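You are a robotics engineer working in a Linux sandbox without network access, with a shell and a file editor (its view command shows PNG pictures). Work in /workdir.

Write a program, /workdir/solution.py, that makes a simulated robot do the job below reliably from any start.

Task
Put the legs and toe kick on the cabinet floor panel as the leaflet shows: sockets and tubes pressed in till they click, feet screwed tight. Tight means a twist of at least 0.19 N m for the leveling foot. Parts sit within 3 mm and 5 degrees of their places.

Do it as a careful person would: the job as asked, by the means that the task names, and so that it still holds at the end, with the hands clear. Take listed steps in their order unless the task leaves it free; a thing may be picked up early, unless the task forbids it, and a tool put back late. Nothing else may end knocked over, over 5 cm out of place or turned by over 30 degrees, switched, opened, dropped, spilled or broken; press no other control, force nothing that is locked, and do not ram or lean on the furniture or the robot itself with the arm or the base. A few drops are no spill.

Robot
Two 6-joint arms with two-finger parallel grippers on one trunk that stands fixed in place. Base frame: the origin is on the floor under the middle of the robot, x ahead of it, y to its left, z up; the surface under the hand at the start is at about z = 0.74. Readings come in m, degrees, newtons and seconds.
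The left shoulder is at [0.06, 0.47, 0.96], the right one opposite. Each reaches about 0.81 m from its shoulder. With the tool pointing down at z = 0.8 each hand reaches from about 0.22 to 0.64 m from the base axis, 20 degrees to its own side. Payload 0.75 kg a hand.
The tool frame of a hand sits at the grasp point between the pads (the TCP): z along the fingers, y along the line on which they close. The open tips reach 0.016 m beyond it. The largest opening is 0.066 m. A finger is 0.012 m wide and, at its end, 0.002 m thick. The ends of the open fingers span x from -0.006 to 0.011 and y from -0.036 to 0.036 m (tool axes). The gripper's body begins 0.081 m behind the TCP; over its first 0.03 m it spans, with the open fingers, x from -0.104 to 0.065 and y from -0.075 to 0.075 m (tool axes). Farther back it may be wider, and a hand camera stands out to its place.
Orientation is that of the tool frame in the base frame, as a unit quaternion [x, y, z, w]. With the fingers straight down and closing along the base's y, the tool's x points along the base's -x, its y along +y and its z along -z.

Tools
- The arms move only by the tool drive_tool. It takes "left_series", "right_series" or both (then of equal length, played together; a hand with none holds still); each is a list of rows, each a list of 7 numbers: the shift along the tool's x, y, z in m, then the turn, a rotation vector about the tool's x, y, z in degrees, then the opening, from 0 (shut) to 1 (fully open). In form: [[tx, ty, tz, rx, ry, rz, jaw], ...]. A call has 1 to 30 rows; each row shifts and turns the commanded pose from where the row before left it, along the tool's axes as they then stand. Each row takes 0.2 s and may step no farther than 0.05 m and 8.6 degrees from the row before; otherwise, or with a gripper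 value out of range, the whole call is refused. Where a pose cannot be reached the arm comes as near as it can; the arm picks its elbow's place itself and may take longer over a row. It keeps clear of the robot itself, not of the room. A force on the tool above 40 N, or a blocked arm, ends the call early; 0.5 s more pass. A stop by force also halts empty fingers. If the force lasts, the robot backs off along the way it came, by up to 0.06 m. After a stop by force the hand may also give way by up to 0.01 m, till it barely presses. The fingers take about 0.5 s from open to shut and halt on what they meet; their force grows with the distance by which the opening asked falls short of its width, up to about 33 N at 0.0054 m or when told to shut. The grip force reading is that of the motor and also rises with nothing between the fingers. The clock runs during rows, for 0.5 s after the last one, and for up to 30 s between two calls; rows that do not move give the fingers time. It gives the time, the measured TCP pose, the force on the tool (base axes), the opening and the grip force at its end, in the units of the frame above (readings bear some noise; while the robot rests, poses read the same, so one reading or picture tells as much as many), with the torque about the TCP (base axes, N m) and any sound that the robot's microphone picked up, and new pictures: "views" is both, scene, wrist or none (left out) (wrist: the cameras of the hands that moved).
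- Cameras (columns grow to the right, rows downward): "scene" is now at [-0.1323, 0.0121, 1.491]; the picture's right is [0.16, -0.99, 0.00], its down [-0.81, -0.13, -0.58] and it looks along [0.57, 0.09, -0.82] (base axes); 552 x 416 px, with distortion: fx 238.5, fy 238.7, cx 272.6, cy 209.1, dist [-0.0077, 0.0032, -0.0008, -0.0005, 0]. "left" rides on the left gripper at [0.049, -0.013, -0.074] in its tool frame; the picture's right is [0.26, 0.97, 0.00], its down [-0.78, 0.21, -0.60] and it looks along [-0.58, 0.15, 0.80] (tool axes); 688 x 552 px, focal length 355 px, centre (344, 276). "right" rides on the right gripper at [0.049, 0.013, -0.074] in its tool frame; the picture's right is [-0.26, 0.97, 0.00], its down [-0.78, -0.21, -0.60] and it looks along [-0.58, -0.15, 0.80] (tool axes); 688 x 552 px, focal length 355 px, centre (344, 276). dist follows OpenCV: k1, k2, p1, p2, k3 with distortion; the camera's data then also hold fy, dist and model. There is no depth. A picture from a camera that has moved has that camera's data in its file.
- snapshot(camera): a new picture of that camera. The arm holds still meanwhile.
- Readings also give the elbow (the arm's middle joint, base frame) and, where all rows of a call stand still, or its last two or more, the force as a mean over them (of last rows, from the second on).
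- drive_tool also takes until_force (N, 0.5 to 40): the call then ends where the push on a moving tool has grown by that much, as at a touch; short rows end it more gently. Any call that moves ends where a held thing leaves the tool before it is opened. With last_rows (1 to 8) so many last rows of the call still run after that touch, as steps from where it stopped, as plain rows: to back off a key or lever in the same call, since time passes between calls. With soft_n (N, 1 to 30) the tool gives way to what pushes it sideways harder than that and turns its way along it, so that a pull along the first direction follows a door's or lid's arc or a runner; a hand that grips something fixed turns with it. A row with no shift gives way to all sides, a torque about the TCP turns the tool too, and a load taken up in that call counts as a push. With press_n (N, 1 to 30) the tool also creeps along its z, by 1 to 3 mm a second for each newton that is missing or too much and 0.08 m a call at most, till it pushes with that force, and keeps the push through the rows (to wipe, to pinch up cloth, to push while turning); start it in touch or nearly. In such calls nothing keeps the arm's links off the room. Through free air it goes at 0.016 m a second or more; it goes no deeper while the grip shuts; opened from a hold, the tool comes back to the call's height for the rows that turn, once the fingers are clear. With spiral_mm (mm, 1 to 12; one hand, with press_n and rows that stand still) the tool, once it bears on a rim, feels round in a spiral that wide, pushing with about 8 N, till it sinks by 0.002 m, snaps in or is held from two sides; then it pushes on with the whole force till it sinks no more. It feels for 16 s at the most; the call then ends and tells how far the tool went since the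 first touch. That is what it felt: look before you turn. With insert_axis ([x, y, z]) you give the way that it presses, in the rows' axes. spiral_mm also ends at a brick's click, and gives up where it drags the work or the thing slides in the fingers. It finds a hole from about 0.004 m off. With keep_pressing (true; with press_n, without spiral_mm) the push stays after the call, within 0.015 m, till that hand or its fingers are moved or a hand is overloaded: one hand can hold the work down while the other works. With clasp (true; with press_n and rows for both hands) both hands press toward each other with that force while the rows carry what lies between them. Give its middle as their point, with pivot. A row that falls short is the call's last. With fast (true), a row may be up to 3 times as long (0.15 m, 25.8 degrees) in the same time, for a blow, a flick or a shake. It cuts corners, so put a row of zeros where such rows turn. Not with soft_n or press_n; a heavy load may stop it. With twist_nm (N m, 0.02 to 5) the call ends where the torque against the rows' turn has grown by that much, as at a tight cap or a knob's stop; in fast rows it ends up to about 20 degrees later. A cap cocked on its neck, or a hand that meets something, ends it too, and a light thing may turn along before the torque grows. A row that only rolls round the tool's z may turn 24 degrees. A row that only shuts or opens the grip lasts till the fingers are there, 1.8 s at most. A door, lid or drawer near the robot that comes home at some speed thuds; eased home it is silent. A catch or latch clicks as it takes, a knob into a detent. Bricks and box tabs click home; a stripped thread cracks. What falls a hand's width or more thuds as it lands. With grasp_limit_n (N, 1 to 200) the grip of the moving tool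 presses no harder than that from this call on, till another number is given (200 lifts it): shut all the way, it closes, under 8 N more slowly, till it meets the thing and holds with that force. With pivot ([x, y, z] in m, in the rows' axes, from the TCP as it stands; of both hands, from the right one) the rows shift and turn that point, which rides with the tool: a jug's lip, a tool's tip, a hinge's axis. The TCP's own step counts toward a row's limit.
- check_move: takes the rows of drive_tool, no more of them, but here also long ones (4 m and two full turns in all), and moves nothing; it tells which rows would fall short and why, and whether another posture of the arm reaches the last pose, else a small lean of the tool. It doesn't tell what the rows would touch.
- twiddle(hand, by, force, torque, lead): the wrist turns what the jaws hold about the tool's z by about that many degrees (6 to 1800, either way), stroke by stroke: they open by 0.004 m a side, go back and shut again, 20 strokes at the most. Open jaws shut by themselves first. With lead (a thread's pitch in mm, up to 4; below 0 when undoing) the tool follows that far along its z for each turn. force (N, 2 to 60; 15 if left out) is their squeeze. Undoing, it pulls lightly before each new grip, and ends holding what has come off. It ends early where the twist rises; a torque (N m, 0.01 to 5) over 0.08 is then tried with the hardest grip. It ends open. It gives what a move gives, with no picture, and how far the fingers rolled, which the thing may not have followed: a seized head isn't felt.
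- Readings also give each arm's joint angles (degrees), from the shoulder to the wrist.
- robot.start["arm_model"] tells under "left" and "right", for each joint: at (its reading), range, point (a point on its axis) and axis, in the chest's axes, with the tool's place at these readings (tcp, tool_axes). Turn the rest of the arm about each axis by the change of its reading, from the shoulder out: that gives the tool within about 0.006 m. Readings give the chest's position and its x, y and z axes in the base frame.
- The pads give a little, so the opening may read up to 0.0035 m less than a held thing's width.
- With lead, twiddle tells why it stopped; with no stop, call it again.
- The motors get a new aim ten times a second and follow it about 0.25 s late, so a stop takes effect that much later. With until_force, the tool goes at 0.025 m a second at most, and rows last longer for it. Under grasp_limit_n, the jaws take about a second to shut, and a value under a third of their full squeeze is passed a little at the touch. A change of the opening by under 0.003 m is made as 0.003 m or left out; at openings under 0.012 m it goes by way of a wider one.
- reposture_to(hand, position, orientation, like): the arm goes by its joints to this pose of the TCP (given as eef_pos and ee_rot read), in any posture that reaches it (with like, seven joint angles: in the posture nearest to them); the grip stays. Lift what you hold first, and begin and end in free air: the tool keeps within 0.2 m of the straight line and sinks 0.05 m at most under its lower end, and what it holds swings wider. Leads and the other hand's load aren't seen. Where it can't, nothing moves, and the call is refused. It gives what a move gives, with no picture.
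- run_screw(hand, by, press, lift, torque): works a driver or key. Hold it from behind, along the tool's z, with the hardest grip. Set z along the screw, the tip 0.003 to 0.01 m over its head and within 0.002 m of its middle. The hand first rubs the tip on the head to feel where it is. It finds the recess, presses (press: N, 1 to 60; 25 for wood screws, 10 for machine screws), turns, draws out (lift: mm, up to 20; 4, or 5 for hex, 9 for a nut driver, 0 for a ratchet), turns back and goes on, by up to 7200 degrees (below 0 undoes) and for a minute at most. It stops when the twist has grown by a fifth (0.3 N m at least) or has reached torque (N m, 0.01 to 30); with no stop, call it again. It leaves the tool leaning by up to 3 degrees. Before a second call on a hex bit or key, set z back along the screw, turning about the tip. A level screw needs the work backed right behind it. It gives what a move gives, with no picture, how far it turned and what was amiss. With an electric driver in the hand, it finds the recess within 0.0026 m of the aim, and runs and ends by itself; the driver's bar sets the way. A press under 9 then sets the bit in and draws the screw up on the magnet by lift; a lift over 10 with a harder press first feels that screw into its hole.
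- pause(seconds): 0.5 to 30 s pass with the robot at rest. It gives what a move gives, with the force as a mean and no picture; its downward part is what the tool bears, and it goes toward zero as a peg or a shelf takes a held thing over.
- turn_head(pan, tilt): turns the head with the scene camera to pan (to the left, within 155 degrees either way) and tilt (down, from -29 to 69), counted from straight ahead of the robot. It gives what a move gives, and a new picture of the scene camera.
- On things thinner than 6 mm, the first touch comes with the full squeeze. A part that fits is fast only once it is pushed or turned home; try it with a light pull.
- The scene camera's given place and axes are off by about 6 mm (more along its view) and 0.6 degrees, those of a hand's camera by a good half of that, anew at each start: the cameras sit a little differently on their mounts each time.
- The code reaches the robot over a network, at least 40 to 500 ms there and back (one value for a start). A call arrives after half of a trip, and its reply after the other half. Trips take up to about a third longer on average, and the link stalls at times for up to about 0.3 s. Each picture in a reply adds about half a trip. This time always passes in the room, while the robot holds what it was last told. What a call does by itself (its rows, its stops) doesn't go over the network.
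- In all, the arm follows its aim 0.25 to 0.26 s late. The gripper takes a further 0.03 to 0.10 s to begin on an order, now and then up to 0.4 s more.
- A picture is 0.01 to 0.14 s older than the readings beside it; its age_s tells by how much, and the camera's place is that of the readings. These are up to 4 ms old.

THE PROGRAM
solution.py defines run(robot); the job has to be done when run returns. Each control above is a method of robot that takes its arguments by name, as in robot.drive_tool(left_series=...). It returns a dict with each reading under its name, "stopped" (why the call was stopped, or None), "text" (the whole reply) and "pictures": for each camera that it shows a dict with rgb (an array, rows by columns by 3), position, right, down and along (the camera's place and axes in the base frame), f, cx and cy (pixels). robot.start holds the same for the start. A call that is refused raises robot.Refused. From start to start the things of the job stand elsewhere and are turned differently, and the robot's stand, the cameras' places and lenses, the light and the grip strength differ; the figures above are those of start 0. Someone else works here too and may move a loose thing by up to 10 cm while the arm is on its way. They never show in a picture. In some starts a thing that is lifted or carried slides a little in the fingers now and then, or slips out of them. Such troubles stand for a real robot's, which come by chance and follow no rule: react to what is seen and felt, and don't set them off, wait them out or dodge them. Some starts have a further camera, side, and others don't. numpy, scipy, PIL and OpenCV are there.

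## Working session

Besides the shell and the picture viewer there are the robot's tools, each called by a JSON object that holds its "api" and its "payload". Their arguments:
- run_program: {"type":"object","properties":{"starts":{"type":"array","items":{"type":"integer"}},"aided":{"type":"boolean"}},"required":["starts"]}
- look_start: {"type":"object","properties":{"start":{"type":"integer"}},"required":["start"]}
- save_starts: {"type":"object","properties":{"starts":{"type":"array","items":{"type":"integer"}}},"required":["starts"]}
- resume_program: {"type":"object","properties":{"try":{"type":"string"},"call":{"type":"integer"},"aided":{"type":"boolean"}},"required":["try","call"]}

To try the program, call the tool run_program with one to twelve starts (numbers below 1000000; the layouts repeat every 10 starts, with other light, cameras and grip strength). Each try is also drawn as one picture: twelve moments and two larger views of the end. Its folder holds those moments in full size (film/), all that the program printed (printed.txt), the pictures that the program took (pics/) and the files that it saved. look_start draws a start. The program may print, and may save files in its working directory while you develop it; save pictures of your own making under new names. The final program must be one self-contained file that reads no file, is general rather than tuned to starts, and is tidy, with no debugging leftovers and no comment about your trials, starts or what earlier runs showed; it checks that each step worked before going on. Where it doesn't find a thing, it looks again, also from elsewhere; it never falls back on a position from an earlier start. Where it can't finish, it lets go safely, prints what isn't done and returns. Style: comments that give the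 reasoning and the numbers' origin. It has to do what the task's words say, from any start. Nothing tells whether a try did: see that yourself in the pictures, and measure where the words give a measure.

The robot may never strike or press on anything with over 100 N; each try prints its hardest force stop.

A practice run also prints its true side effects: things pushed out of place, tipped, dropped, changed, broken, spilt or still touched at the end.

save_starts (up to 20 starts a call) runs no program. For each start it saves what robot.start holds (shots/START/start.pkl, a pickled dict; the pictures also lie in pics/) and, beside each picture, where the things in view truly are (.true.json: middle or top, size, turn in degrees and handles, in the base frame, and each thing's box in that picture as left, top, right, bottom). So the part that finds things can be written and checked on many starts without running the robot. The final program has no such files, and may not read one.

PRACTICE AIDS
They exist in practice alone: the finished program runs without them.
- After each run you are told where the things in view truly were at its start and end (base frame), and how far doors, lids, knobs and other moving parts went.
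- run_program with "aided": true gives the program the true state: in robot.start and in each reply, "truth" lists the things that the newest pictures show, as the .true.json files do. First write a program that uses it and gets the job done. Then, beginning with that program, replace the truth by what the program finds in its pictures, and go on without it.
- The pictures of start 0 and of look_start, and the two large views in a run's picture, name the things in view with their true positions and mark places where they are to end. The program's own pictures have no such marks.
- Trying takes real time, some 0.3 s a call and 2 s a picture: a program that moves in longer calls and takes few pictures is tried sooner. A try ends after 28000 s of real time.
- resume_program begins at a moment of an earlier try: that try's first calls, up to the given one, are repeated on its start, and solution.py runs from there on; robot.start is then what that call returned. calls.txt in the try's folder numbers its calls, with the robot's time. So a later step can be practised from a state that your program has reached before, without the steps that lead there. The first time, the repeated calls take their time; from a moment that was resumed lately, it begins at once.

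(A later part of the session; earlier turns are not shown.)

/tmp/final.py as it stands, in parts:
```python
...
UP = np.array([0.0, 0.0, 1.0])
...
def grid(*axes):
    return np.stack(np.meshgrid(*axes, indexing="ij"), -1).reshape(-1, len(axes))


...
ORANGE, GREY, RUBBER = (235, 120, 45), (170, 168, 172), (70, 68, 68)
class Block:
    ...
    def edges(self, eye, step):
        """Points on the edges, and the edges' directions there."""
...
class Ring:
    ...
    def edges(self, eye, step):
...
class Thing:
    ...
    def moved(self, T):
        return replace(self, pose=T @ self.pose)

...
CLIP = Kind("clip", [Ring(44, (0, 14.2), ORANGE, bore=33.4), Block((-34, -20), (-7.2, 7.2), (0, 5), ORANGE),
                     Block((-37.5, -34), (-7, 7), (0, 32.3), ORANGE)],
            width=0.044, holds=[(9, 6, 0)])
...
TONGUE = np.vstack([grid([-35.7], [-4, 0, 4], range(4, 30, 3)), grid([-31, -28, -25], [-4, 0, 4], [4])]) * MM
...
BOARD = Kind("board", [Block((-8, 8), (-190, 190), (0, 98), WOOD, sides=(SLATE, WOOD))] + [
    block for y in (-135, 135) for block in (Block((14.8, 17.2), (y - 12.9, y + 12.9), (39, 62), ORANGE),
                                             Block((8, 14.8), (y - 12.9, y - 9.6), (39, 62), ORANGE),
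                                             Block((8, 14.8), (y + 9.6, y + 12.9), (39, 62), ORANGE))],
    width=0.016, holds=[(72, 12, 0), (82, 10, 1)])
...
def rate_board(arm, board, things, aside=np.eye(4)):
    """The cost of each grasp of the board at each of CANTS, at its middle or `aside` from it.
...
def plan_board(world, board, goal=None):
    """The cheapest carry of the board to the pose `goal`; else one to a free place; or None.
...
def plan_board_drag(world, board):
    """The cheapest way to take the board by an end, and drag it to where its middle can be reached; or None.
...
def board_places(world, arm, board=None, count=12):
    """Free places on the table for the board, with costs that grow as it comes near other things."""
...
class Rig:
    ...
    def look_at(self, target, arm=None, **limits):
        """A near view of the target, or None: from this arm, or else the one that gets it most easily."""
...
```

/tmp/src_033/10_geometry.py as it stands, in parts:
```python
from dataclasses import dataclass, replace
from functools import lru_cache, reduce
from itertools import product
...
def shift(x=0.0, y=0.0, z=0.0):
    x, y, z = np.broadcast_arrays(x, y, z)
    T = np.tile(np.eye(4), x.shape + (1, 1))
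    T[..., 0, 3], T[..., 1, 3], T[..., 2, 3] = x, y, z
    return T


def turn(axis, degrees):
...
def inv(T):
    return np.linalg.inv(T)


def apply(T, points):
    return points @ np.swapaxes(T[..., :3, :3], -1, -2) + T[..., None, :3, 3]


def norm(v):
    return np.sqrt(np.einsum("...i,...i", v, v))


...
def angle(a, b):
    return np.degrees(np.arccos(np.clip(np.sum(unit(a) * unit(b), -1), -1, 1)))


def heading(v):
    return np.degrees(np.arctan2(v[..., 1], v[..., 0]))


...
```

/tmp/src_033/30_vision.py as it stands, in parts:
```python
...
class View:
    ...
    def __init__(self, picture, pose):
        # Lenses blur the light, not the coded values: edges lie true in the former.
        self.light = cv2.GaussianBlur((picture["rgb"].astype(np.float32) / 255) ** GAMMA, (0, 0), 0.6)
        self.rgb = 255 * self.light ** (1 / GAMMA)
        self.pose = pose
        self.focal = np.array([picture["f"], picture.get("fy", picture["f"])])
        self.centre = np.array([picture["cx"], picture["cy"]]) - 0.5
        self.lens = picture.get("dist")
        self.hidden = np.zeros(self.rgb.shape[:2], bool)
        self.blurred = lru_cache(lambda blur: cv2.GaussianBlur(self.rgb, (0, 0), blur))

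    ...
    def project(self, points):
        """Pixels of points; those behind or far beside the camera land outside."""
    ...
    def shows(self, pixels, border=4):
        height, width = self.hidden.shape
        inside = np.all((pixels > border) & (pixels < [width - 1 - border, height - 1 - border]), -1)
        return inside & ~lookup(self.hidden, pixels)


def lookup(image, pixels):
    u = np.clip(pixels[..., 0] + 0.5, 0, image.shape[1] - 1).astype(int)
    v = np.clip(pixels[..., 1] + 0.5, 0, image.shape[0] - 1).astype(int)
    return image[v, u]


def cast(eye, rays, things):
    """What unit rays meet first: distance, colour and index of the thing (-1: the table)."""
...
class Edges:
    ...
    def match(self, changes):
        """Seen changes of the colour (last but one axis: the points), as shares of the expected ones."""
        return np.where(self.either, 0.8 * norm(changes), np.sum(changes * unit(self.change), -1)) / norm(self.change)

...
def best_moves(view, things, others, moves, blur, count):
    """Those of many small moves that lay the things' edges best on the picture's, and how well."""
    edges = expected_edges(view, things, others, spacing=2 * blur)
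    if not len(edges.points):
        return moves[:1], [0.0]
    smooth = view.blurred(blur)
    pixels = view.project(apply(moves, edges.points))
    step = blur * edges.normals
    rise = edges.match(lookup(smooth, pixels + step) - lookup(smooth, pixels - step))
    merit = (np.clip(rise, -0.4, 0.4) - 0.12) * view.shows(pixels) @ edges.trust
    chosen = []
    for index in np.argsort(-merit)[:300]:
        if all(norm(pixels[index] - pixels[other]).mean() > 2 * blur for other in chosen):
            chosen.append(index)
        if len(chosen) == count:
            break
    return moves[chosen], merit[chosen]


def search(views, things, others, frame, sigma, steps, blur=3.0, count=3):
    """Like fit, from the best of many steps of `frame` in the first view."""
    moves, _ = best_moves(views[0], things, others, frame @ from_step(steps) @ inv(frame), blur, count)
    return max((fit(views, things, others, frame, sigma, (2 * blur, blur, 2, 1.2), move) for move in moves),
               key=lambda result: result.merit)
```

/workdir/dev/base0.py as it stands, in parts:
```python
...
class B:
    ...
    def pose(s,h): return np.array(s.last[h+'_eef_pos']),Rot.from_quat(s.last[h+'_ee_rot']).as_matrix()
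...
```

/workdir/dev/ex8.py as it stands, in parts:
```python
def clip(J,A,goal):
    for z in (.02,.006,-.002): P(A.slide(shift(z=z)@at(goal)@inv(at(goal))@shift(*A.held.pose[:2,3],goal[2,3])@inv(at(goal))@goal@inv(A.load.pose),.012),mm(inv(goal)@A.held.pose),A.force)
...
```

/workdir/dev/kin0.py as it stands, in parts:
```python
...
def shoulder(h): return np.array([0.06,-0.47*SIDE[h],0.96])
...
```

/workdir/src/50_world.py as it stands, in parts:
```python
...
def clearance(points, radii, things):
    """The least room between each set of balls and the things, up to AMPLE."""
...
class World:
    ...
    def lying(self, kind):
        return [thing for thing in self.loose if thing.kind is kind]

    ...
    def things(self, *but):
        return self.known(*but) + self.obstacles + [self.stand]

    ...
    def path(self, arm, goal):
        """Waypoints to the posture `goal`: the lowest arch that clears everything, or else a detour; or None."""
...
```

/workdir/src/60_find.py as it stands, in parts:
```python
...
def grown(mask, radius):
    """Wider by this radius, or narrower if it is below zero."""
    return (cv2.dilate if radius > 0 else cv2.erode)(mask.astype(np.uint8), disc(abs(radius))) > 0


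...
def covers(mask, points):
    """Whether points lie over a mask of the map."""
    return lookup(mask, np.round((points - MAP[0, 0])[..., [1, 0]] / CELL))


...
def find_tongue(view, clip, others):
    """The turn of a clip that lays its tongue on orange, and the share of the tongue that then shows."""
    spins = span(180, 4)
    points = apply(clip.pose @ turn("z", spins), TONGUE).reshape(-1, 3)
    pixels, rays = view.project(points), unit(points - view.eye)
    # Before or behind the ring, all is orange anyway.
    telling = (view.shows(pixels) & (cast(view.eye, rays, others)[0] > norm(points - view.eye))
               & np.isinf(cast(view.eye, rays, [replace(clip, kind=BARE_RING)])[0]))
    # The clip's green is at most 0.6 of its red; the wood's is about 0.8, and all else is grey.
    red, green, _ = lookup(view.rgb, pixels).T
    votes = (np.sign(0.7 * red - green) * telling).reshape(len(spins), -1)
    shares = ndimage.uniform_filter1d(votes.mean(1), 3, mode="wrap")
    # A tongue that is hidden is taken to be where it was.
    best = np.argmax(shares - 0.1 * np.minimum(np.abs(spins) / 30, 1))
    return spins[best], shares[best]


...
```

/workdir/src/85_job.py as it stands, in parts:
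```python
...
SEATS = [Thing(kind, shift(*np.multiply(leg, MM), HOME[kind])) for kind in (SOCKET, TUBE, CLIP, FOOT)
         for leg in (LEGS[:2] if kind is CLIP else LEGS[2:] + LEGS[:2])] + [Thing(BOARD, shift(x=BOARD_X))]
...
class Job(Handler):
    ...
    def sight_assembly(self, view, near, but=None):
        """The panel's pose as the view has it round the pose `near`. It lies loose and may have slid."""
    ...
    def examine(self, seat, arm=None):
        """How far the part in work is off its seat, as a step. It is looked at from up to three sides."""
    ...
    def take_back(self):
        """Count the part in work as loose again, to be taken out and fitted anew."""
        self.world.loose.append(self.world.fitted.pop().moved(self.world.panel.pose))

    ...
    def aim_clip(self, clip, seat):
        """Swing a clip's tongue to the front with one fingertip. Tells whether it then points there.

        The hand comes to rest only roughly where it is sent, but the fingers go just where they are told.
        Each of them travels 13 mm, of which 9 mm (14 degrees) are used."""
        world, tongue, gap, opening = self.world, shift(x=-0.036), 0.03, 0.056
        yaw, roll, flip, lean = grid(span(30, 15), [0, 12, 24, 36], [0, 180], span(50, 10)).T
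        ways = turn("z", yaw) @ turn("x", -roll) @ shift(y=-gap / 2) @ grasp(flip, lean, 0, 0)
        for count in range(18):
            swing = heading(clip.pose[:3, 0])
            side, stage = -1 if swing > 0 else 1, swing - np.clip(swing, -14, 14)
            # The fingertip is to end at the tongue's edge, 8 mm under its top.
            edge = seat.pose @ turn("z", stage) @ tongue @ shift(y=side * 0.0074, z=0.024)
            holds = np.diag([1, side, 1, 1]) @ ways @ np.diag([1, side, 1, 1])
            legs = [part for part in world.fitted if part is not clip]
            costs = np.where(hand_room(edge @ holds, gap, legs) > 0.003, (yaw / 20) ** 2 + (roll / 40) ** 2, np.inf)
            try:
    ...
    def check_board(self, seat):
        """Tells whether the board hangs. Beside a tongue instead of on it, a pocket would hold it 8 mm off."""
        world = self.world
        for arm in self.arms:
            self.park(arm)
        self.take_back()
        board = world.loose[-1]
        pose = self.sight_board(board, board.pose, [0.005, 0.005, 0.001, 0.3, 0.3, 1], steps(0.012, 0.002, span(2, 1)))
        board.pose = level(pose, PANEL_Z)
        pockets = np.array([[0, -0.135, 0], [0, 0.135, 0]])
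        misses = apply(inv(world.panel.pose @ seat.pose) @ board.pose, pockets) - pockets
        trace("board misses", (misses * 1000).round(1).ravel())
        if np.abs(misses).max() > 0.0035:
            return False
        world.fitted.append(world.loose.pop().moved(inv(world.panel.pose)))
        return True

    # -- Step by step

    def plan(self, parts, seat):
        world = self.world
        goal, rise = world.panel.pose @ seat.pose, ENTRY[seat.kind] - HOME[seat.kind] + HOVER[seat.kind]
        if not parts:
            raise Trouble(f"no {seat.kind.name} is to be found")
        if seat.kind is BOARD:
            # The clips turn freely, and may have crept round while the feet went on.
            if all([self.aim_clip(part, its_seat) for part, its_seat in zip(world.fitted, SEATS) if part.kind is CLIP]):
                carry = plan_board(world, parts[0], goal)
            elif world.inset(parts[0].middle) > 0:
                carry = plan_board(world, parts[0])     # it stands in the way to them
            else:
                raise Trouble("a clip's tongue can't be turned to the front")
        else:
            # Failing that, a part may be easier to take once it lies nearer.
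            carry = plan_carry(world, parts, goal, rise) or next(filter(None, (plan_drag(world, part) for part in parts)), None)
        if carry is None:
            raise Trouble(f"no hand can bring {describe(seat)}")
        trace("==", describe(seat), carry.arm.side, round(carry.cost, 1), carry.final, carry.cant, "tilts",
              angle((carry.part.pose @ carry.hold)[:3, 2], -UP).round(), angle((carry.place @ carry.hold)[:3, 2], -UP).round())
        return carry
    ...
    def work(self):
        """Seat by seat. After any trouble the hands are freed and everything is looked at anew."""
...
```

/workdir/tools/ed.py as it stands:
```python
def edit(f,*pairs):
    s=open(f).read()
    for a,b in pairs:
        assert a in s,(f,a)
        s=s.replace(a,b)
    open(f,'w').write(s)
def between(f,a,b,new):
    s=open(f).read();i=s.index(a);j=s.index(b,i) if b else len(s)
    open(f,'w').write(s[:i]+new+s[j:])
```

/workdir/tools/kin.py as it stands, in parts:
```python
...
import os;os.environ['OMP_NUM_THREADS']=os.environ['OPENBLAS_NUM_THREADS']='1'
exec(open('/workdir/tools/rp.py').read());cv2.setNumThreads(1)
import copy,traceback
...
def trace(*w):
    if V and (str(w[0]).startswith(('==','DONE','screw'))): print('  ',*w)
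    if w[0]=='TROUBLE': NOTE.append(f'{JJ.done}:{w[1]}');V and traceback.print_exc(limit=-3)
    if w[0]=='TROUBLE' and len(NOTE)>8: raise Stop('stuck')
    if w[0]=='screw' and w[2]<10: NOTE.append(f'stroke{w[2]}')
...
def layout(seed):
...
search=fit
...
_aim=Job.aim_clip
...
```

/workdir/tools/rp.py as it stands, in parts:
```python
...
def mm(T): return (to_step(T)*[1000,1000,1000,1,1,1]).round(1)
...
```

```bash
cd /workdir && cp -r src /tmp/src_035 && cat > /tmp/e2.py <<'EOF'
import sys; sys.path.insert(0,'/workdir/tools')
from ed import *
edit('src/10_geometry.py',('from functools import lru_cache, reduce','from functools import lru_cache, partial, reduce'))
edit('src/30_vision.py',
 ('lru_cache(lambda blur: cv2.GaussianBlur(self.rgb, (0, 0), blur))','lru_cache(partial(cv2.GaussianBlur, self.rgb, (0, 0)))'))
between('src/30_vision.py','    smooth = view.blurred(blur)\n','\n\ndef search(','''    smooth, step = view.blurred(blur), blur * edges.normals

    def rate(batch):
        pixels = view.project(apply(batch, edges.points))
        rise = edges.match(lookup(smooth, pixels + step) - lookup(smooth, pixels - step))
        return (np.clip(rise, -0.4, 0.4) - 0.12) * view.shows(pixels) @ edges.trust

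    # Thousands of moves at once would take hundreds of megabytes.
    merit = np.concatenate([rate(moves[first:first + 200]) for first in range(0, len(moves), 200)])
    chosen = {}
    for index in np.argsort(-merit)[:300]:
        pixels = view.project(apply(moves[index], edges.points))
        if all(norm(pixels - other).mean() > 2 * blur for other in chosen.values()):
            chosen[index] = pixels
        if len(chosen) == count:
            break
    return moves[list(chosen)], merit[list(chosen)]
''')
edit('src/60_find.py',
 ('''    # Before or behind the ring, all is orange anyway.
    telling = (view.shows(pixels) & (cast(view.eye, rays, others)[0] > norm(points - view.eye))
''','''    depth, backdrop, _ = cast(view.eye, rays, others)
    # Before a pocket, and before or behind the ring, all is orange anyway.
    telling = (view.shows(pixels) & (depth > norm(points - view.eye)) & (angle(backdrop, np.array(ORANGE)) > 0.01)
'''))
edit('src/85_job.py',
 ('''        world, tongue, gap, opening = self.world, shift(x=-0.036), 0.03, 0.056
''','''        world, tongue, gap, opening = self.world, shift(x=-0.036), 0.03, 0.056
        if clearance(apply(world.panel.pose @ seat.pose, TONGUE), 0, world.loose) < 0.01:
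            return abs(heading(clip.pose[:3, 0])) < 5       # the board stands where the tongue would swing
'''),
 ('''        world.fitted.append(world.loose.pop().moved(inv(world.panel.pose)))
        return True
''','''        world.fitted.append(world.loose.pop().moved(inv(world.panel.pose)))
        if any(self.missed_pocket(part) for part in world.fitted if part.kind is CLIP):
            self.take_back()
            return False
        return True

    def missed_pocket(self, clip):
        """Whether a tongue has swung right out of the board's way. A hand looks along the board's back, from either end."""
        world = self.world
        for side in (-1, 1):
            view = self.look_at((world.panel.pose @ clip.pose @ shift(x=-0.028))[:3, 3], elevations=(35, 40, 45),
                                azimuths=heading(world.panel.pose[:3, 0]) + side * np.arange(100, 140, 10))
            if view:
                panel = self.sight_assembly(view, world.panel.pose @ clip.pose, but=clip)
                others = [part.moved(panel) for part in world.fitted if part is not clip]
                spin, share = find_tongue(view, clip.moved(panel), others)
                trace("pocket", side, spin, round(share, 2))
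                # In its pocket only a tongue's root shows; beside it, most of it does.
                if abs(spin) < 15 and share > 0.08:
                    return False
                if share > 0.35:
                    clip.pose = clip.pose @ turn("z", spin)
                    return True
        return False
'''))
EOF
python3 /tmp/e2.py && grep -n "^def angle" -A4 src/10_geometry.py && grep -n "^def apply" -A4 src/10_geometry.py && grep -n "^def grid" -A5 src/10_geometry.py && cat tools/kin.py | head -80
```

```text
70:def angle(a, b):
71-    return np.degrees(np.arccos(np.clip(np.sum(unit(a) * unit(b), -1), -1, 1)))
72-
73-
74-def heading(v):
58:def apply(T, points):
59-    return points @ np.swapaxes(T[..., :3, :3], -1, -2) + T[..., None, :3, 3]
60-
61-
62-def norm(v):
87:def grid(*axes):
88-    return np.stack(np.meshgrid(*axes, indexing="ij"), -1).reshape(-1, len(axes))
89-
90-
91-def span(half, step):
92-    n = int(round(half / step))
# kinematic stand-in: the real Job on random layouts with perfect perception. usage: kin.py FROM TO [v]
import os;os.environ['OMP_NUM_THREADS']=os.environ['OPENBLAS_NUM_THREADS']='1'
exec(open('/workdir/tools/rp.py').read());cv2.setNumThreads(1)
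import copy,traceback
V=len(sys.argv)>3;NOTE=[]
def trace(*w):
    if V and (str(w[0]).startswith(('==','DONE','screw'))): print('  ',*w)
    if w[0]=='TROUBLE': NOTE.append(f'{JJ.done}:{w[1]}');V and traceback.print_exc(limit=-3)
    if w[0]=='TROUBLE' and len(NOTE)>8: raise Stop('stuck')
    if w[0]=='screw' and w[2]<10: NOTE.append(f'stroke{w[2]}')
def checkpoint(J): pass
def base(lay):
    f=f'/tmp/base{lay}.pk'
    if not os.path.exists(f):
        run=f'030_start8{lay}';d=f'/workdir/runs/{run}';L=log(run);S=L[0][2]
        pickle.dump((pickle.load(open(sorted(glob.glob(d+'/state*.pk'))[0],'rb')),dict(S,pictures={c:pic(S,c) for c in S['pictures']})),open(f,'wb'));_L.clear()
    e,S=pickle.load(open(f,'rb'));J=_dec(e,Link(type('R',(),dict(start=S))()));J.world.arms=J.arms;J.errors=(Trouble,);return J,S
def layout(seed):
    g=np.random.default_rng(seed);J,S=base(seed%10);W=J.world;u=g.uniform
    w=seed>=300;p=np.array([u(.35-.015*w,.435+.015*w),W.panel.pose[1,3]+u(-.025,.025)*(1+w)]);W.panel=Thing(PANEL,shift(*p,PANEL_Z)@turn('z',u(-4,4)*(1+.5*w)));W.loose=[]
    def ok(t,gap):
        pts=apply(t.pose,t.kind.outline)
        return W.inset(pts).max()<-.018 and covers(W.top,pts).all() and all(cKDTree(apply(o.pose,o.kind.outline)[:,:2]).query(pts[:,:2])[0].min()>gap for o in W.loose) and clearance(pts,0,W.obstacles)>.015
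    while True:
        b=Thing(BOARD,shift(min(p[0]+u(.165,.27),.7),p[1]+u(-.11,.09),TABLE_Z)@turn('z',u(-15,15)*(1+.3*w)+180*(u()<.25)))
        if ok(b,0): break
    W.loose=[b]
    for k in [CLIP]*2+[SOCKET,TUBE,FOOT]*4:
        behind=u()<(.04 if k in(CLIP,SOCKET) else .1)
        for n in range(9999):
            y=p[1]+(u(-.25,.1) if behind and n<300 else u(.24,.51) if k in(CLIP,SOCKET) else u(-.52,-.22));x=u(.255,.68)
            t=Thing(k,shift(x,y,TABLE_Z)@turn('z',u(0,360))@k.rest(turn('y',90*(k is TUBE))),2.5);d=min(norm((t.middle-a.shoulder)[:2]) for a in J.arms)
            if d<(.745 if k is not SOCKET or behind else .63) and (x>b.pose[0,3] or abs(y-p[1])>.22) and ok(t,.02): W.loose.append(t);break
    for a in J.arms: a._q=J.parking(a).astype(float);a.opening=OPEN;a.fake_gap=None
    J.S=S;return J
Arm.q=property(lambda s:s._q);Arm.here=property(lambda s:s.tool(s._q));Arm.force=np.zeros(3)
Arm.gap=property(lambda s:s.load.kind.width if s.load else s.opening)
def _move(s,w,*a,**k):
    q=np.array(w[-1],float)
    if not np.isfinite(q).all(): return 'out of reach'
    s._q=q
Arm.move=_move;Arm.command=Arm.confirm_aim=Arm.push=Arm.calibrate=lambda *a,**k:None
def _roll(s,d,**k): s._q=s._q+[0,0,0,0,0,d]
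Arm.roll=_roll
_BL={}
def _call(s,c,camera=None,**k): return dict(pictures={camera:JJ.S['pictures'][camera]})
Link.call=_call
_vi=View.__init__
def _view(s,p,pose):
    s.pose=pose;s.focal=np.array([p['f'],p.get('fy',p['f'])]);s.centre=np.array([p['cx'],p['cy']])-.5;s.lens=p.get('dist');s.hidden=np.zeros(p['rgb'].shape[:2],bool)
View.__init__=_view
def fit(views,things,others,*a,**k):
    n=expected_edges(views[0],things,others).trust.sum()
    if len(things)==1 and n<(15 if things[0].kind is BOARD else 30): NOTE.append(f'{JJ.done}:dim-{things[0].kind.name}{n:.0f}@'+'<'.join(f.name for f in traceback.extract_stack()[-2:-6:-1] if f.name not in('fit_part','_finish','advance','work','finish')))
    return Fit(np.eye(4),n,n)
search=fit
def fit_part(v,p,o,*a): return fit([v],[p],o)
check_ends=lambda *a:False
with_tongue=lambda v,p,o,seen:seen
def find_tongue(view,clip,others):
    points=apply(clip.pose,TONGUE);rays=unit(points-view.eye)
    return 0,(view.shows(view.project(points))&(cast(view.eye,rays,others)[0]>norm(points-view.eye))&np.isinf(cast(view.eye,rays,[replace(clip,kind=BARE_RING)])[0])).mean()
_aim=Job.aim_clip
def _aimc(s,clip,seat):
    if not hasattr(clip,'crept'): clip.crept=1;clip.pose=clip.pose@turn('z',np.random.uniform(-70,70))
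    return _aim(s,clip,seat)
Job.aim_clip=_aimc
def _wig(s,arm,rim): check(arm.slide(shift(z=-.006)@rim@inv(arm.load.pose)));return True
Job.wiggle_in=_wig
def _press(s,arm,most,*a):
    if arm.load: check(arm.slide(shift(z=PANEL_Z+HOME[arm.load.kind]-arm.held.pose[2,3])@arm.here));s.link.heard+=' snap'
Job.press=_press
def _screw(s,foot,seat):
    arm,st=s.straddle(foot);s.threaded=True
    for z in (0,-.012):
        check(arm.slide(shift(z=z)@st[0]) or s.twist(arm,shift(z=z)@st) or s.twist(arm,shift(z=z)@st[::-1]))
    foot.pose=seat.pose;check(arm.back_off(.045));return True
Job.screw=_screw
_fin=Job.finish
def _finish(s,seat,arm):
```

```bash
cd /workdir && sed -n 80,120p tools/kin.py; cat tools/ks.sh; sed -i "s/^    if w\[0\]=='screw' and w\[2\]<10.*/&\n    if w[0]=='pocket': NOTE.append(f'p{w[1]}:{w[3]}')/" tools/kin.py; (timeout 560 python3 tools/kin.py 400 410 > /tmp/k1.txt 2>&1 &) ; timeout 560 python3 tools/kin.py 410 420 > /tmp/k2.txt 2>&1; sleep 5; cut -c1-200 /tmp/k1.txt /tmp/k2.txt
```

```text
def _finish(s,seat,arm):
    if seat.kind in(SOCKET,TUBE) and POKE: s.poke(s.world.fitted[-1])
    return _fin(s,seat,arm)
Job.finish=_finish;POKE=True
def _survey(s):
    for a in s.arms: s.park(a)
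    for p in s.world.loose if s.world.table is None else []:
        if p.kind is not BOARD and not any(viewpoints(s.world,a,p.middle,(.2,.26,.34))[0].size for a in s.arms): NOTE.append('unseen '+p.kind.name)
Job.survey=_survey;Job.get_bearings=lambda s:None
_tk=Job.take
def _take(s,c): s.n+=1;_tk(s,c)
Job.take=_take
def draw_world(W,f='/tmp/m.png'):
    im=np.full((650,1400,3),255,np.uint8);P=lambda p:(int(700-(p[1]-.2)*1000),int(850-p[0]*1000))
    for t in W.known()+W.obstacles:
        for p in apply(t.pose,t.kind.outline): cv2.circle(im,P(p),1,dict(socket=(0,0,0),clip=(0,140,255),tube=(255,0,0),foot=(0,160,0)).get(t.kind.name,(120,120,120)),-1)
    for p in W.table if W.table is not None else []: cv2.circle(im,P(p),0,(0,0,255))
    cv2.imwrite(f,im)
if __name__=='__main__':
  for seed in range(int(sys.argv[1]),int(sys.argv[2])):
    t=time.time();JJ=J=layout(seed);J.world.table=None;J.n=0;NOTE.clear();_p=print
    import io,contextlib
    try:
        with contextlib.redirect_stdout(sys.stdout if V else io.StringIO()): J.work();J.leave()
    except Stop: pass
    except Exception: NOTE.append('CRASH '+traceback.format_exc()[-300:])
    print(seed,'OK' if J.done==15 else f'FAIL{J.done}','n',J.n,'%.0fs'%(time.time()-t),*list(dict.fromkeys(NOTE)),flush=True)
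    if V: draw_world(J.world)
#!/bin/bash
cat "$@" | sed -E 's/ [0-9]+:dim-[a-z]+[0-9]+@[a-z_<]*examine//g' | awk 'NF>5 || $2!="OK"' | cut -c1-240; cat "$@" | wc -l
400 OK n 19 19s p-1:0.28 p-1:0.31
401 OK n 21 19s 4:dim-tube0@sight_part<examine p-1:0.31
402 OK n 21 13s 4:dim-tube0@sight_part<examine p-1:0.31
403 OK n 20 18s p-1:0.25 p-1:0.33
404 OK n 21 18s p-1:0.31
405 OK n 23 17s p-1:0.31
406 OK n 20 15s p-1:0.19
407 OK n 21 14s 4:dim-tube0@sight_part<examine p-1:0.22
408 OK n 21 16s p-1:0.19 p-1:0.22
410 OK n 21 19s p-1:0.25 p-1:0.33
411 OK n 20 13s 4:dim-tube0@sight_part<examine p-1:0.31
412 OK n 22 16s p-1:0.31 p-1:0.25
413 OK n 21 18s p-1:0.25 p-1:0.33
414 OK n 21 16s p-1:0.31
415 OK n 21 15s p-1:0.31
416 OK n 21 19s p-1:0.19 p-1:0.22
417 FAIL14 n 19 14s 6:dim-tube0@sight_part<examine 14:no hand can bring the board
418 OK n 18 12s 4:dim-tube0@sight_part<examine 6:dim-tube0@sight_part<examine p-1:0.31
419 OK n 20 15s p-1:0.31 p-1:0.19
```

```bash
cd /workdir && timeout 300 python3 tools/kin.py 417 418 v 2>&1 | tail -8 | cut -c1-200; head -12 dev/faults.py; cat > dev/twist2.py <<'EOF'

# a clip is put on turned aside and the first aiming is skipped, to test missed_pocket
TW={152:(0,-60),153:(75,0),154:(0,130),155:(-45,0)}.get(_START)
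if TW:
    _S0=[s for s in SEATS];_ci=[i for i,s in enumerate(SEATS) if s.kind is CLIP]
    for i,a in zip(_ci,TW): SEATS[i]=replace(SEATS[i],pose=SEATS[i].pose@turn('z',a))
    _fin=Job.finish;_aim=Job.aim_clip;_HUNG=[]
    def _finish(s,seat,arm):
        if seat.kind is BOARD: _HUNG.append(1)
        if seat.kind is not CLIP or TW[_ci.index(s.done)]==0: return _fin(s,seat,arm)
        s.examine(seat,arm);s.world.fitted[-1].pose=_S0[s.done].pose;s.world.fitted[-1].skip=1;SEATS[s.done]=_S0[s.done];return True
    Job.finish=_finish
    Job.aim_clip=lambda s,clip,seat: True if getattr(clip,'skip',0) and not _HUNG else _aim(s,clip,seat)
EOF
```

```text
While fitting the board: no hand can bring the board
While fitting the board: no hand can bring the board
While fitting the board: no hand can bring the board
While fitting the board: no hand can bring the board
While fitting the board: no hand can bring the board
While fitting the board: no hand can bring the board
While fitting the board: no hand can bring the board
417 FAIL14 n 19 15s 6:dim-tube0@sight_part<examine 14:no hand can bring the board
# ---- dev fault injection, by start number ----
import os as _os
_START=int(_os.getcwd().split('start')[-1]) if 'start' in _os.getcwd() else -1
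PRY={33:11,34:12}
_ri=Job.run_in;_cnt=[0]
def _run_in(s,arm,poses):
    _ri(s,arm,poses)
    if PRY.get(_START)==s.done:
        _cnt[0]+=1
        if _cnt[0]==2:
            arm.grip(0,grasp_limit_n=30);T=arm.here;c=(s.world.panel.pose@SEATS[s.done].pose)[:3,3];d=unit(T[:3,1]*[1,1,0]);piv=shift(*(c[:2]+.028*d[:2]),PANEL_Z)
            P('INJECT pry',arm.follow(piv@from_step(np.outer(np.linspace(0,13,5),[0,0,0,*np.cross(UP,d)]))@inv(piv)@T,.005))
```

View /tmp/m.png

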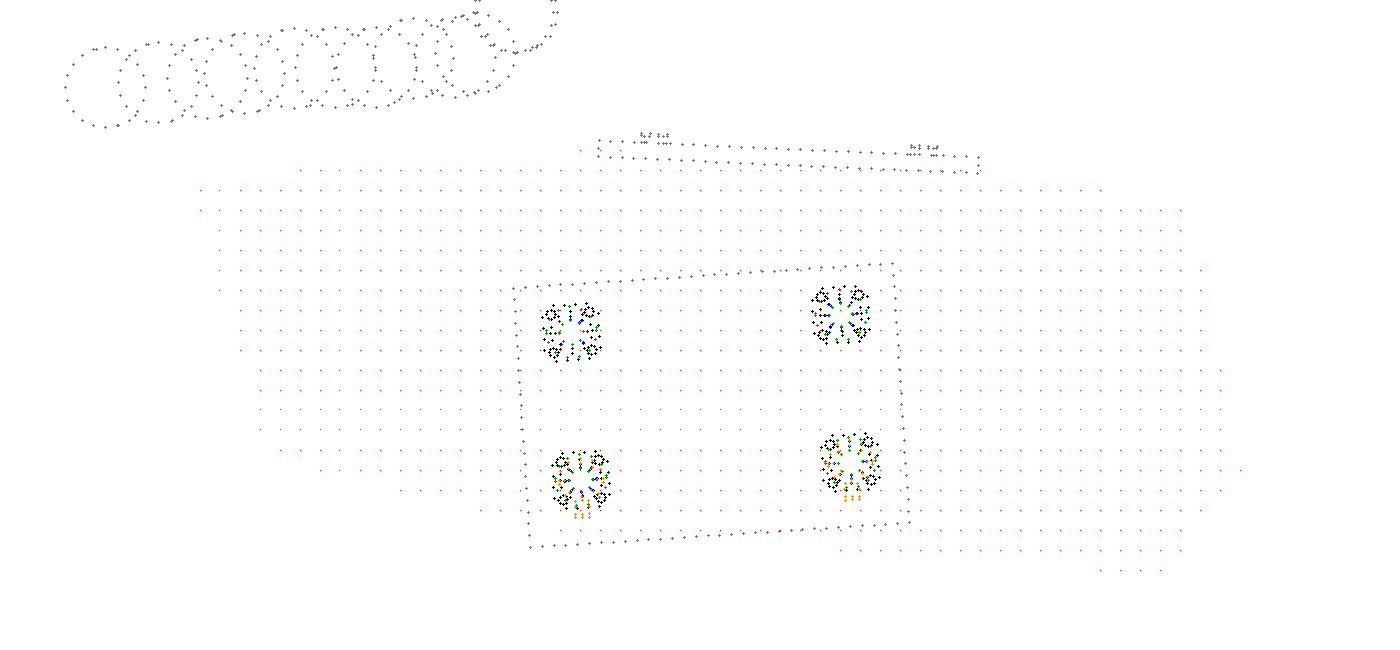

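```bash
cd /workdir && sed -n 1,343p src/70_plan.py
```

```text
# ---------------------------------------------------------------------------
# Choosing grasps, and stopovers where one grasp won't do
# ---------------------------------------------------------------------------

AZIMUTHS = np.arange(0, 360, 15)
CANTS = span(35, 5)
STOPOVER = 4.0          # the cost of setting a part down and taking it again


def grasp(azimuth, lean, height, lead):
    """The tool in a part's frame. The pads straddle its axis, at `height` and `lead` behind the tips."""
    return turn("z", azimuth) @ shift(z=height) @ turn("y", lean) @ DOWN @ shift(x=-PAD_X, z=lead - TIP)


@lru_cache
def grasps(kind, pinch=False):
    """All grasps of a kind and their costs: the first index is the azimuth, the second the style.

    A pinch with the very tips, at either end of a tube, reaches about 25 mm farther; it is good for dragging only."""
    azimuths, leans, holds = AZIMUTHS, span(170, 10), kind.holds
    if pinch:
        azimuths, leans = np.arange(0, 360, 5), span(170, 5)
        holds = [(height, lead, cost) for height in ((11, 74) if kind is TUBE else holds[0][:1])
                 for lead, cost in ((8, 0), (4, 1), (1, 3), (-2, 6))]
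    lean, height, lead, cost = np.array([(lean, *hold) for lean in leans for hold in holds]).T
    poses = grasp(azimuths[:, None], lean, height * MM, lead * MM)
    clear = hand_room(poses, kind.width + 0.006, [Thing(kind, np.eye(4))]) > -0.001
    if kind is TUBE and not pinch:
        # The camera looks 30 degrees across the fingers. Seen end on, a tube hides how it leans.
        cost = cost + np.interp(np.abs(lean - 30), [10, 20, 30], [9, 3, 0])
    return poses, np.where(clear, cost, np.inf)


def effort(arm, T):
    """The cost of working at the poses T: low with the fingers down and the joints far from their ends."""
    q = arm.joints(T)
    slack = arm.slack(q)
    cost = ((angle(T[..., :3, 2], -UP) / 35) ** 2 + np.maximum(20 - slack, 0) ** 2 / 100
            + np.maximum(q[..., 1] - arm.limits[1, 1] + 4, 0) ** 2 / 4      # the one hard stop that is ever met
            + (q[..., 3] / 90) ** 2 + (q[..., 5] / 200) ** 2 + arm.qualms(q))
    return np.where(slack > 0, cost, np.inf)


def access(T, width, things):
    """The cost of getting the fingers to the poses T between the things, and the opening for it.

    They pass 8 mm from the part on each side, or 4 mm where it is crowded."""
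    way = T @ shift(z=-np.linspace(0, BACK_OFF, 3))[:, None]
    openings = np.minimum(width + np.array([0.016, 0.008]), OPEN)
    room = np.array([hand_room(way, opening, things).min(0) for opening in openings])
    costs = np.where(room > 0, np.maximum(0.008 - room, 0) / 0.004, np.inf) + [[0], [1.5]]
    return costs.min(0), openings[costs.argmin(0)]


def possible(kind, pose, pinch=False):
    """The costs of the grasps in which the hand stays above the table."""
    poses, costs = grasps(kind, pinch)
    T = pose @ poses
    return np.where((T[..., 2, 2] < 0) & (table_room(T, kind.width) > 0), costs, np.inf)


def rate(arm, kind, pose, rise, things, pinch=False):
    """The cost of each grasp of a part at `pose`, if it also has to be held `rise` higher."""
    T, costs = pose @ grasps(kind, pinch)[0], possible(kind, pose, pinch)
    live = np.isfinite(costs)
    reached = arm.slack(arm.joints(np.array([shift(z=rise) @ T[live], T[live] @ shift(z=-BACK_OFF)]))).min(0) > 0
    costs[live] += np.where(reached, effort(arm, T[live]), np.inf)
    live = np.isfinite(costs)
    if live.any():
        costs[live] += access(T[live], kind.width, things)[0]
    return costs


def hardship(world, part, things, pinch=False):
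    """The cost of taking a loose part from among these things, the assembly and the room."""
    things = things + world.assembly + world.obstacles + [world.stand]
    return min(rate(arm, part.kind, part.pose, 0.02, things, pinch).min() for arm in world.arms)


def too_far(world, part):
    """Whether a part lies where the shoulder's stop (0.73 m out) leaves hardly any proper grasp.

    A tube that lies across the arm's way out is hard to take well before that."""
    distance = min(norm((part.middle - arm.shoulder)[:2]) for arm in world.arms)
    return distance > 0.64 and hardship(world, part, []) > (11 if distance > 0.69 else 18)


def blindness(arm, T, point):
    """A cost for poses at which the hand's camera (38 degrees up and down) misses a seat, or even what is round it."""
    camera = T @ arm.camera()
    return np.interp(angle(point - camera[..., :3, 3], camera[..., :3, 2]), [36, 55, 62], [0, 1.5, 8])


@dataclass
class Carry:
    """One arm takes a part with one grasp to one place."""
    cost: float = np.inf
    arm: Arm = None
    part: Thing = None
    hold: np.ndarray = None     # the tool in the part's frame
    place: np.ndarray = None
    final: bool = False         # whether that place is its seat
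    dragged: bool = False       # whether it stays on the table all the way
    cant: float = 0.0           # by which the closing fingers tip the board toward the robot


def free_spots(world, things, count=30):
    """Level places on the table or the panel that are clear of everything, spread over the middle."""
    points = world.table.copy()
    inset = world.inset(points)
    points[:, 2] = np.where(inset > 0, PANEL_Z, TABLE_Z)
    points = points[(np.abs(inset) > 0.055) & (clearance(points[:, None] + 0.015 * UP, 0.062, things[1:]) > 0)]
    spots = []
    # Both arms reach best near the robot's middle line.
    for point in points[np.argsort(norm(points[:, :2] - [0.3, world.panel.middle[1] / 3]))]:
        if len(spots) < count and all(norm(point - spot) > 0.035 for spot in spots):
            spots.append(point)
    return np.array(spots)


def stopovers(world, kind, things):
    """Poses in which a part could be set down, and for each arm the least effort of each style of grasp there."""
    spots = shift(*free_spots(world, things).T)
    places, efforts = [], {arm: [] for arm in world.arms}
    for lean in kind.rests:
        for yaw in range(0, 360, 45) if lean % 180 else [0]:
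            lie = turn("z", yaw) @ kind.rest(turn("y", lean))
            places += list(spots @ lie)
            allowed = possible(kind, shift(z=TABLE_Z) @ lie)
            live = np.isfinite(allowed)
            for arm in world.arms:
                costs = np.repeat(allowed[None], len(spots), 0)
                costs[:, live] += effort(arm, shift(z=0.02) @ spots[:, None] @ lie @ grasps(kind)[0][live])
                efforts[arm] += list(costs.min(1))
    return places, np.array(list(efforts.values()))


def plan_carry(world, parts, goal, rise, later=()):
    """The first carry of the cheapest way to bring one of `parts` to the pose `goal`, or None.

    Where things are to come `later`, it ends at a stopover that they will not block."""
    arms, kind, things = world.arms, parts[0].kind, world.things() + list(later)
    holds = grasps(kind)[0]
    take = {(arm, part): rate(arm, kind, part.pose, 0.02, world.things(part)) for arm in arms for part in parts}
    # Fitting is the harder half of a carry, so its effort counts twice.
    give = {arm: 2 * rate(arm, kind, goal, rise, world.things(*parts))
            + blindness(arm, shift(z=rise) @ goal @ holds, goal[:3, 3]) for arm in arms}
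    best = Carry()
    for (arm, part), costs in take.items():
        for spin in range(0, 360, kind.symmetry or 15):
            total = costs + np.roll(give[arm], -spin // 15, 0)
            if total.min() < best.cost and not later:
                best = Carry(total.min(), arm, part, holds.reshape(-1, 4, 4)[total.argmin()],
                             goal @ turn("z", spin), final=True)
    if best.cost < STOPOVER + 2:
        return best

    # The cheapest route over one or two stopovers, where a part may be turned about its
    # axis at will. Checking for room is slow, so only the route in the lead is checked.
    places, stay = stopovers(world, kind, things)
    sources = list(take)
    first = np.array([take[source].min(0) for source in sources])
    movers = [arms.index(arm) for arm, _ in sources]
    last = np.array([give[arm].min(0) for arm in arms])[:, None]
    checked = {}
    while True:
        direct = (stay + last).min(2)
        relay = stay + (stay + direct.min(0)[:, None]).min(1, keepdims=True) + STOPOVER
        onward = np.minimum(direct, relay.min(2))
        totals = first[:, None] + stay[movers] + onward.min(0)[:, None] + STOPOVER
        source, index, style = np.unravel_index(totals.argmin(), totals.shape)
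        if totals.min() >= best.cost:
            return best if best.arm else None
        taker = onward[:, index].argmin()
        route = [(movers[source], index), (taker, index)]
        if onward[taker, index] < direct[taker, index]:
            second = (stay[taker, :, relay[taker, index].argmin()] + direct.min(0)).argmin()
            route += [(taker, second), (direct[:, second].argmin(), second)]
        stop = next((stop for stop in route if stop not in checked), None)
        if stop is None:
            break
        checked[stop] = rate(arms[stop[0]], kind, places[stop[1]], 0.03, things)
        stay[stop] = checked[stop].min(0)
    arm, part = sources[source]
    before, after = take[arm, part][:, style].argmin(), checked[route[0]][:, style].argmin()
    return Carry(totals.min(), arm, part, holds[before, style],
                 places[index] @ turn("z", AZIMUTHS[after] - AZIMUTHS[before]))


def plan_drag(world, part):
    """The cheapest way to pinch a far part and drag it 35 mm nearer, or None."""
    kind, things = part.kind, world.things(part)
    best = Carry()
    for arm in world.arms:
        take = rate(arm, kind, part.pose, 0, things, pinch=True)
        for veer in span(50, 25) if np.isfinite(take).any() else []:
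            way = turn("z", heading(arm.shoulder - part.middle) + veer)
            place = way @ shift(x=0.035) @ inv(way) @ part.pose
            total = take + rate(arm, kind, place, 0, things, pinch=True) / 4 + (veer / 30) ** 2
            if total.min() < best.cost and clearance(apply(place, kind.outline), 0, things) > 0.004:
                hold = grasps(kind, True)[0].reshape(-1, 4, 4)[total.argmin()]
                best = Carry(total.min(), arm, part, hold, place, dragged=True)
    return best if best.arm else None


def tipped(cant):
    """The board's turn about its top edge, in its own frame."""
    return shift(z=0.08) @ turn("y", cant) @ shift(z=-0.08)


def rate_board(arm, board, things, aside=np.eye(4)):
    """The cost of each grasp of the board at each of CANTS, at its middle or `aside` from it.

    The board stands beyond the reach of upright fingers in most cases. They then
    straddle it aslant, and as they shut, it swings into line with them."""
    rates = []
    for cant in CANTS:
        pose = board.pose @ tipped(cant)
        costs = rate(arm, BOARD, pose @ aside, 0.03, things) + (cant / 15) ** 2
        live = np.isfinite(costs)
        if live.any():
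            swings = cant == 0 or clearance(apply(pose, BOARD.outline), 0, things) > 0.005
            straddles = hand_room(pose @ aside @ grasps(BOARD)[0][live], OPEN, [board]) > 0.002
            costs[live] += np.where(swings & straddles, 0, np.inf)
        rates.append(costs)
    return np.array(rates)


def plan_board(world, board, goal=None):
    """The cheapest carry of the board to the pose `goal`; else one to a free place; or None.

    If no hand can lift it, it is dragged first."""
    def onward(place):
        """The cost of getting from a free place to the goal."""
        return min((rate_board(arm, replace(board, pose=place), things) + rate(arm, BOARD, goal, 0.12, things)).min()
                   for arm in world.arms)

    best, things = Carry(), world.things(board)
    takes = {arm: rate_board(arm, board, things) for arm in world.arms}
    for final in [False] if goal is None else [True, False]:
        for arm in [arm for arm in world.arms if np.isfinite(takes[arm]).any()]:
            for place, cost in [(goal, 0)] if final else board_places(world, arm, board):
                total = takes[arm] + 2 * rate(arm, BOARD, place, 0.12, things) + cost
                if goal is not None and not final and total.min() < best.cost:
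                    total += onward(place)
                index = np.unravel_index(total.argmin(), total.shape)
                if total[index] < best.cost:
                    best = Carry(total[index], arm, board, grasps(BOARD)[0][index[1:]], place, final, cant=CANTS[index[0]])
        if best.arm:
            return best
    return None if any(np.isfinite(take).any() for take in takes.values()) else plan_board_drag(world, board)


def plan_board_drag(world, board):
    """The cheapest way to take the board by an end, and drag it to where its middle can be reached; or None.

    The fingers go 25 mm from the end, beyond the pocket, and stand upright again before they open."""
    best, things = Carry(), world.things(board)
    for arm in world.arms:
        toward = np.sign(apply(inv(board.pose), arm.shoulder[None])[0])
        end = shift(y=0.165 * toward[1])
        take = rate_board(arm, board, things, end)
        for way in grid([0, 0.03, 0.06], np.arange(0.03, 0.25, 0.03), [0]) * toward if np.isfinite(take).any() else []:
            there = replace(board, pose=board.pose @ shift(*way))
            swept = apply(board.pose @ shift(*np.outer(way, [0.33, 0.67, 1])), BOARD.outline).reshape(-1, 3)
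            if clearance(swept + 0.01 * UP, 0, things) > 0.009 and covers(grown(world.top, -0.02), swept).all():
                total = take + rate(arm, BOARD, there.pose @ end, 0, things) + way[0] * toward[0] / 0.03
                if total.min() < best.cost:
                    total += rate_board(arm, there, things).min()
                index = np.unravel_index(total.argmin(), total.shape)
                if total[index] < best.cost:
                    best = Carry(total[index], arm, board, end @ grasps(BOARD)[0][index[1:]], there.pose,
                                 dragged=True, cant=CANTS[index[0]])
    return best if best.arm else None


def board_places(world, arm, board=None, count=12):
    """Free places on the table for the board, with costs that grow as it comes near other things."""
    points = MAP[::8, ::8][grown(world.top, -0.03)[::8, ::8]]
    places = (shift(*points.T)[:, None] @ turn("z", np.arange(0, 180, 15))).reshape(-1, 4, 4)
    line = apply(places, grid([0], span(0.19, 0.038), [0]))
    on_table = covers(grown(world.top, -0.03), line).all(1)
    places, line = places[on_table], line[on_table]
    others = np.concatenate([apply(thing.pose, thing.kind.outline)[::4, :2] for thing in world.things(board)[:-1]])
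    room = np.minimum(cKDTree(others).query(line[..., :2])[0], -world.inset(line)).min(1)
    reach = norm((places[:, :3, 3] - arm.shoulder)[:, :2])
    # The head has to see a face of it, not just its edge.
    facing = np.abs(np.sum((places - world.head)[:, :3, 3] * places[:, :3, 0], 1))
    costs = np.where(room > 0.04, 0.5 / np.clip(room, 0.04, 0.15) + (np.abs(reach - 0.42) / 0.12) ** 4
                     + (np.maximum(0.45 - facing, 0) / 0.1) ** 2, np.inf)
    best = np.argsort(costs)[:min(5 * count, np.isfinite(costs).sum())]
    # Nor should it bar the way to a part.
    for part in world.loose:
        near = best[norm(line[best] - part.middle).min(1) < 0.2]
        if part is not board and len(near):
            far = too_far(world, part)
            free = min(hardship(world, part, [], far), 99)
            costs[near] += [min(hardship(world, part, [Thing(BOARD, place)], far) - free, 10) for place in places[near]]
    return [(places[index] @ turn("z", yaw), costs[index]) for index in sorted(best, key=costs.item)[:count] for yaw in (0, 180)]


def resting_place(world, arm):
    """Where the held part could be set down as it sits in the fingers."""
    kind, things = arm.load.kind, world.things()
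    if kind is BOARD:
        places = np.reshape([place for place, _ in board_places(world, arm)], (-1, 4, 4))
    else:
        lies = np.array([turn("z", yaw) @ kind.rest(turn("y", lean)) @ turn("z", spin) for lean in kind.rests
                         for yaw in AZIMUTHS for spin in (AZIMUTHS if lean % 180 and not kind.symmetry else [0])])
        places = (shift(*free_spots(world, things).T)[:, None] @ lies).reshape(-1, 4, 4)
    T = places @ inv(arm.load.pose)
    costs = np.where(table_room(T, kind.width) > 0, effort(arm, shift(z=0.03) @ T), np.inf)
    for index in np.argsort(costs)[:200]:
        if np.isfinite(costs[index] + access(T[index, None], kind.width, things)[0][0]):
            return places[index]
    raise Trouble(f"there is no room to set the {kind.name} down")


def screw_stroke(world, arm, foot):
    """The longest run of poses in which the hand can turn a foot clockwise.

    Upright fingers need only the last joint; a leg too far for that is circled with a leaning hand."""
    best = np.zeros((0, 4, 4))
    for elbow, lean in grid([38, 30], [0, 15, -15, 25, -25, 32, -32]):
        # With the elbow almost straight, the arm comes to rest too coarsely; that is the last resort.
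        if elbow < 38 and not lean and len(best) > 9:
            break
        # Deep in the fingers and on the tool's axis, the disc is turned without being pushed aside.
        T = at(foot) @ grasp(np.arange(360, -360, -7.5), lean, 0.027, 0.016) @ shift(x=0.001 if lean else PAD_X)
        q = arm.joints(T)
        good = ((arm.slack(q) > 8) & (q[:, 2] > elbow) & (arm.slack(arm.joints(T @ shift(z=-0.04))) > 3)
                & (hand_room(T, OPEN, world.things()) > 0))
        good[1:] &= np.abs(np.diff(q, axis=0)).max(1) < 25
        labels, count = ndimage.label(good)
        if count:
            run = T[labels == np.bincount(labels[good]).argmax()]
            spare = max(len(run) - (19 if lean else 33), 0)
            run = run[spare // 2:len(run) - (spare + 1) // 2]
            if len(run) > len(best) + 2:
                best = run
    return best
```

```bash
cd /workdir && cat > /tmp/k417.py <<'EOF'
import sys;sys.argv=['x','0','0']
src=open('/workdir/tools/kin.py').read();exec(src[:src.index("if __name__=='__main__':")])
import io,contextlib
JJ=J=layout(417);J.world.table=None;J.n=0
try:
    with contextlib.redirect_stdout(io.StringIO()): J.work()
except Stop: pass
W=J.world;b=W.lying(BOARD)[0];goal=W.panel.pose@SEATS[14].pose;things=W.things(b)
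for a in J.arms: a.shunned=[]
print(mm(b.pose),mm(W.panel.pose))
for a in J.arms:
    t=rate_board(a,b,things);print(a.side,t.min(),np.isfinite(t).sum(),'goal',rate(a,BOARD,goal,.12,things).min(),(t+rate(a,BOARD,goal,.12,things)).min(),len(board_places(W,a,b)))
    for e in (-1,1): print('  end',e,rate_board(a,b,things,shift(y=.165*e)).min())
c=plan_board_drag(W,b);print(c and (c.cost,c.arm.side,mm(c.place),c.cant))
c=plan_board(W,b,goal);print(c and (c.cost,c.arm.side,mm(c.place),c.cant))
EOF
python3 /tmp/k417.py
```

```text
[692.9 111.5 740.    0.    0.   -2.5] [444.6 188.5 758.    0.    0.    3.7]
left inf 0 goal 0.04112266769358896 inf 24
  end -1 inf
  end 1 6.03591690030785
right inf 0 goal inf inf 24
  end -1 inf
  end 1 inf
None
None
```

```bash
cd /workdir && cat >> /tmp/k417.py <<'EOF'
arm=J.arms[0];toward=np.sign(apply(inv(b.pose),arm.shoulder[None])[0]);end=shift(y=.165*toward[1]);take=rate_board(arm,b,things,end)
for way in grid([0,.03,.06],np.arange(.03,.25,.03),[0])*toward:
    there=replace(b,pose=b.pose@shift(*way));swept=apply(b.pose@shift(*np.outer(way,[.33,.67,1])),BOARD.outline).reshape(-1,3)
    print(way[:2],'%.3f'%clearance(swept+.01*UP,0,things),covers(grown(W.top,-.02),swept).all(),'%.1f %.1f'%((take+rate(arm,BOARD,there.pose@end,0,things)).min(),rate_board(arm,there,things).min()))
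EOF
python3 /tmp/k417.py | tail -24
```

```text
[-0.    0.03] 0.016 True inf 11.2
[-0.    0.06] 0.016 True inf 9.5
[-0.    0.09] 0.016 True inf 8.0
[-0.    0.12] 0.016 False inf 7.1
[-0.    0.15] 0.016 False inf inf
[-0.    0.18] 0.016 False inf inf
[-0.    0.21] 0.016 False inf inf
[-0.    0.24] 0.016 False inf inf
[-0.03  0.03] 0.016 True inf 7.0
[-0.03  0.06] 0.016 True inf 5.7
[-0.03  0.09] 0.016 True inf 4.8
[-0.03  0.12] 0.016 True inf 4.1
[-0.03  0.15] 0.016 True inf 3.5
[-0.03  0.18] 0.016 True inf 3.0
[-0.03  0.21] 0.016 True inf 2.8
[-0.03  0.24] 0.016 True inf 2.5
[-0.06  0.03] 0.016 True inf 4.0
[-0.06  0.06] 0.016 True inf 3.2
[-0.06  0.09] 0.016 True inf 2.6
[-0.06  0.12] 0.016 True inf 2.1
[-0.06  0.15] 0.016 True inf 1.7
[-0.06  0.18] 0.016 True inf 1.5
[-0.06  0.21] 0.016 True inf 1.2
[-0.06  0.24] 0.016 True inf 1.1
```

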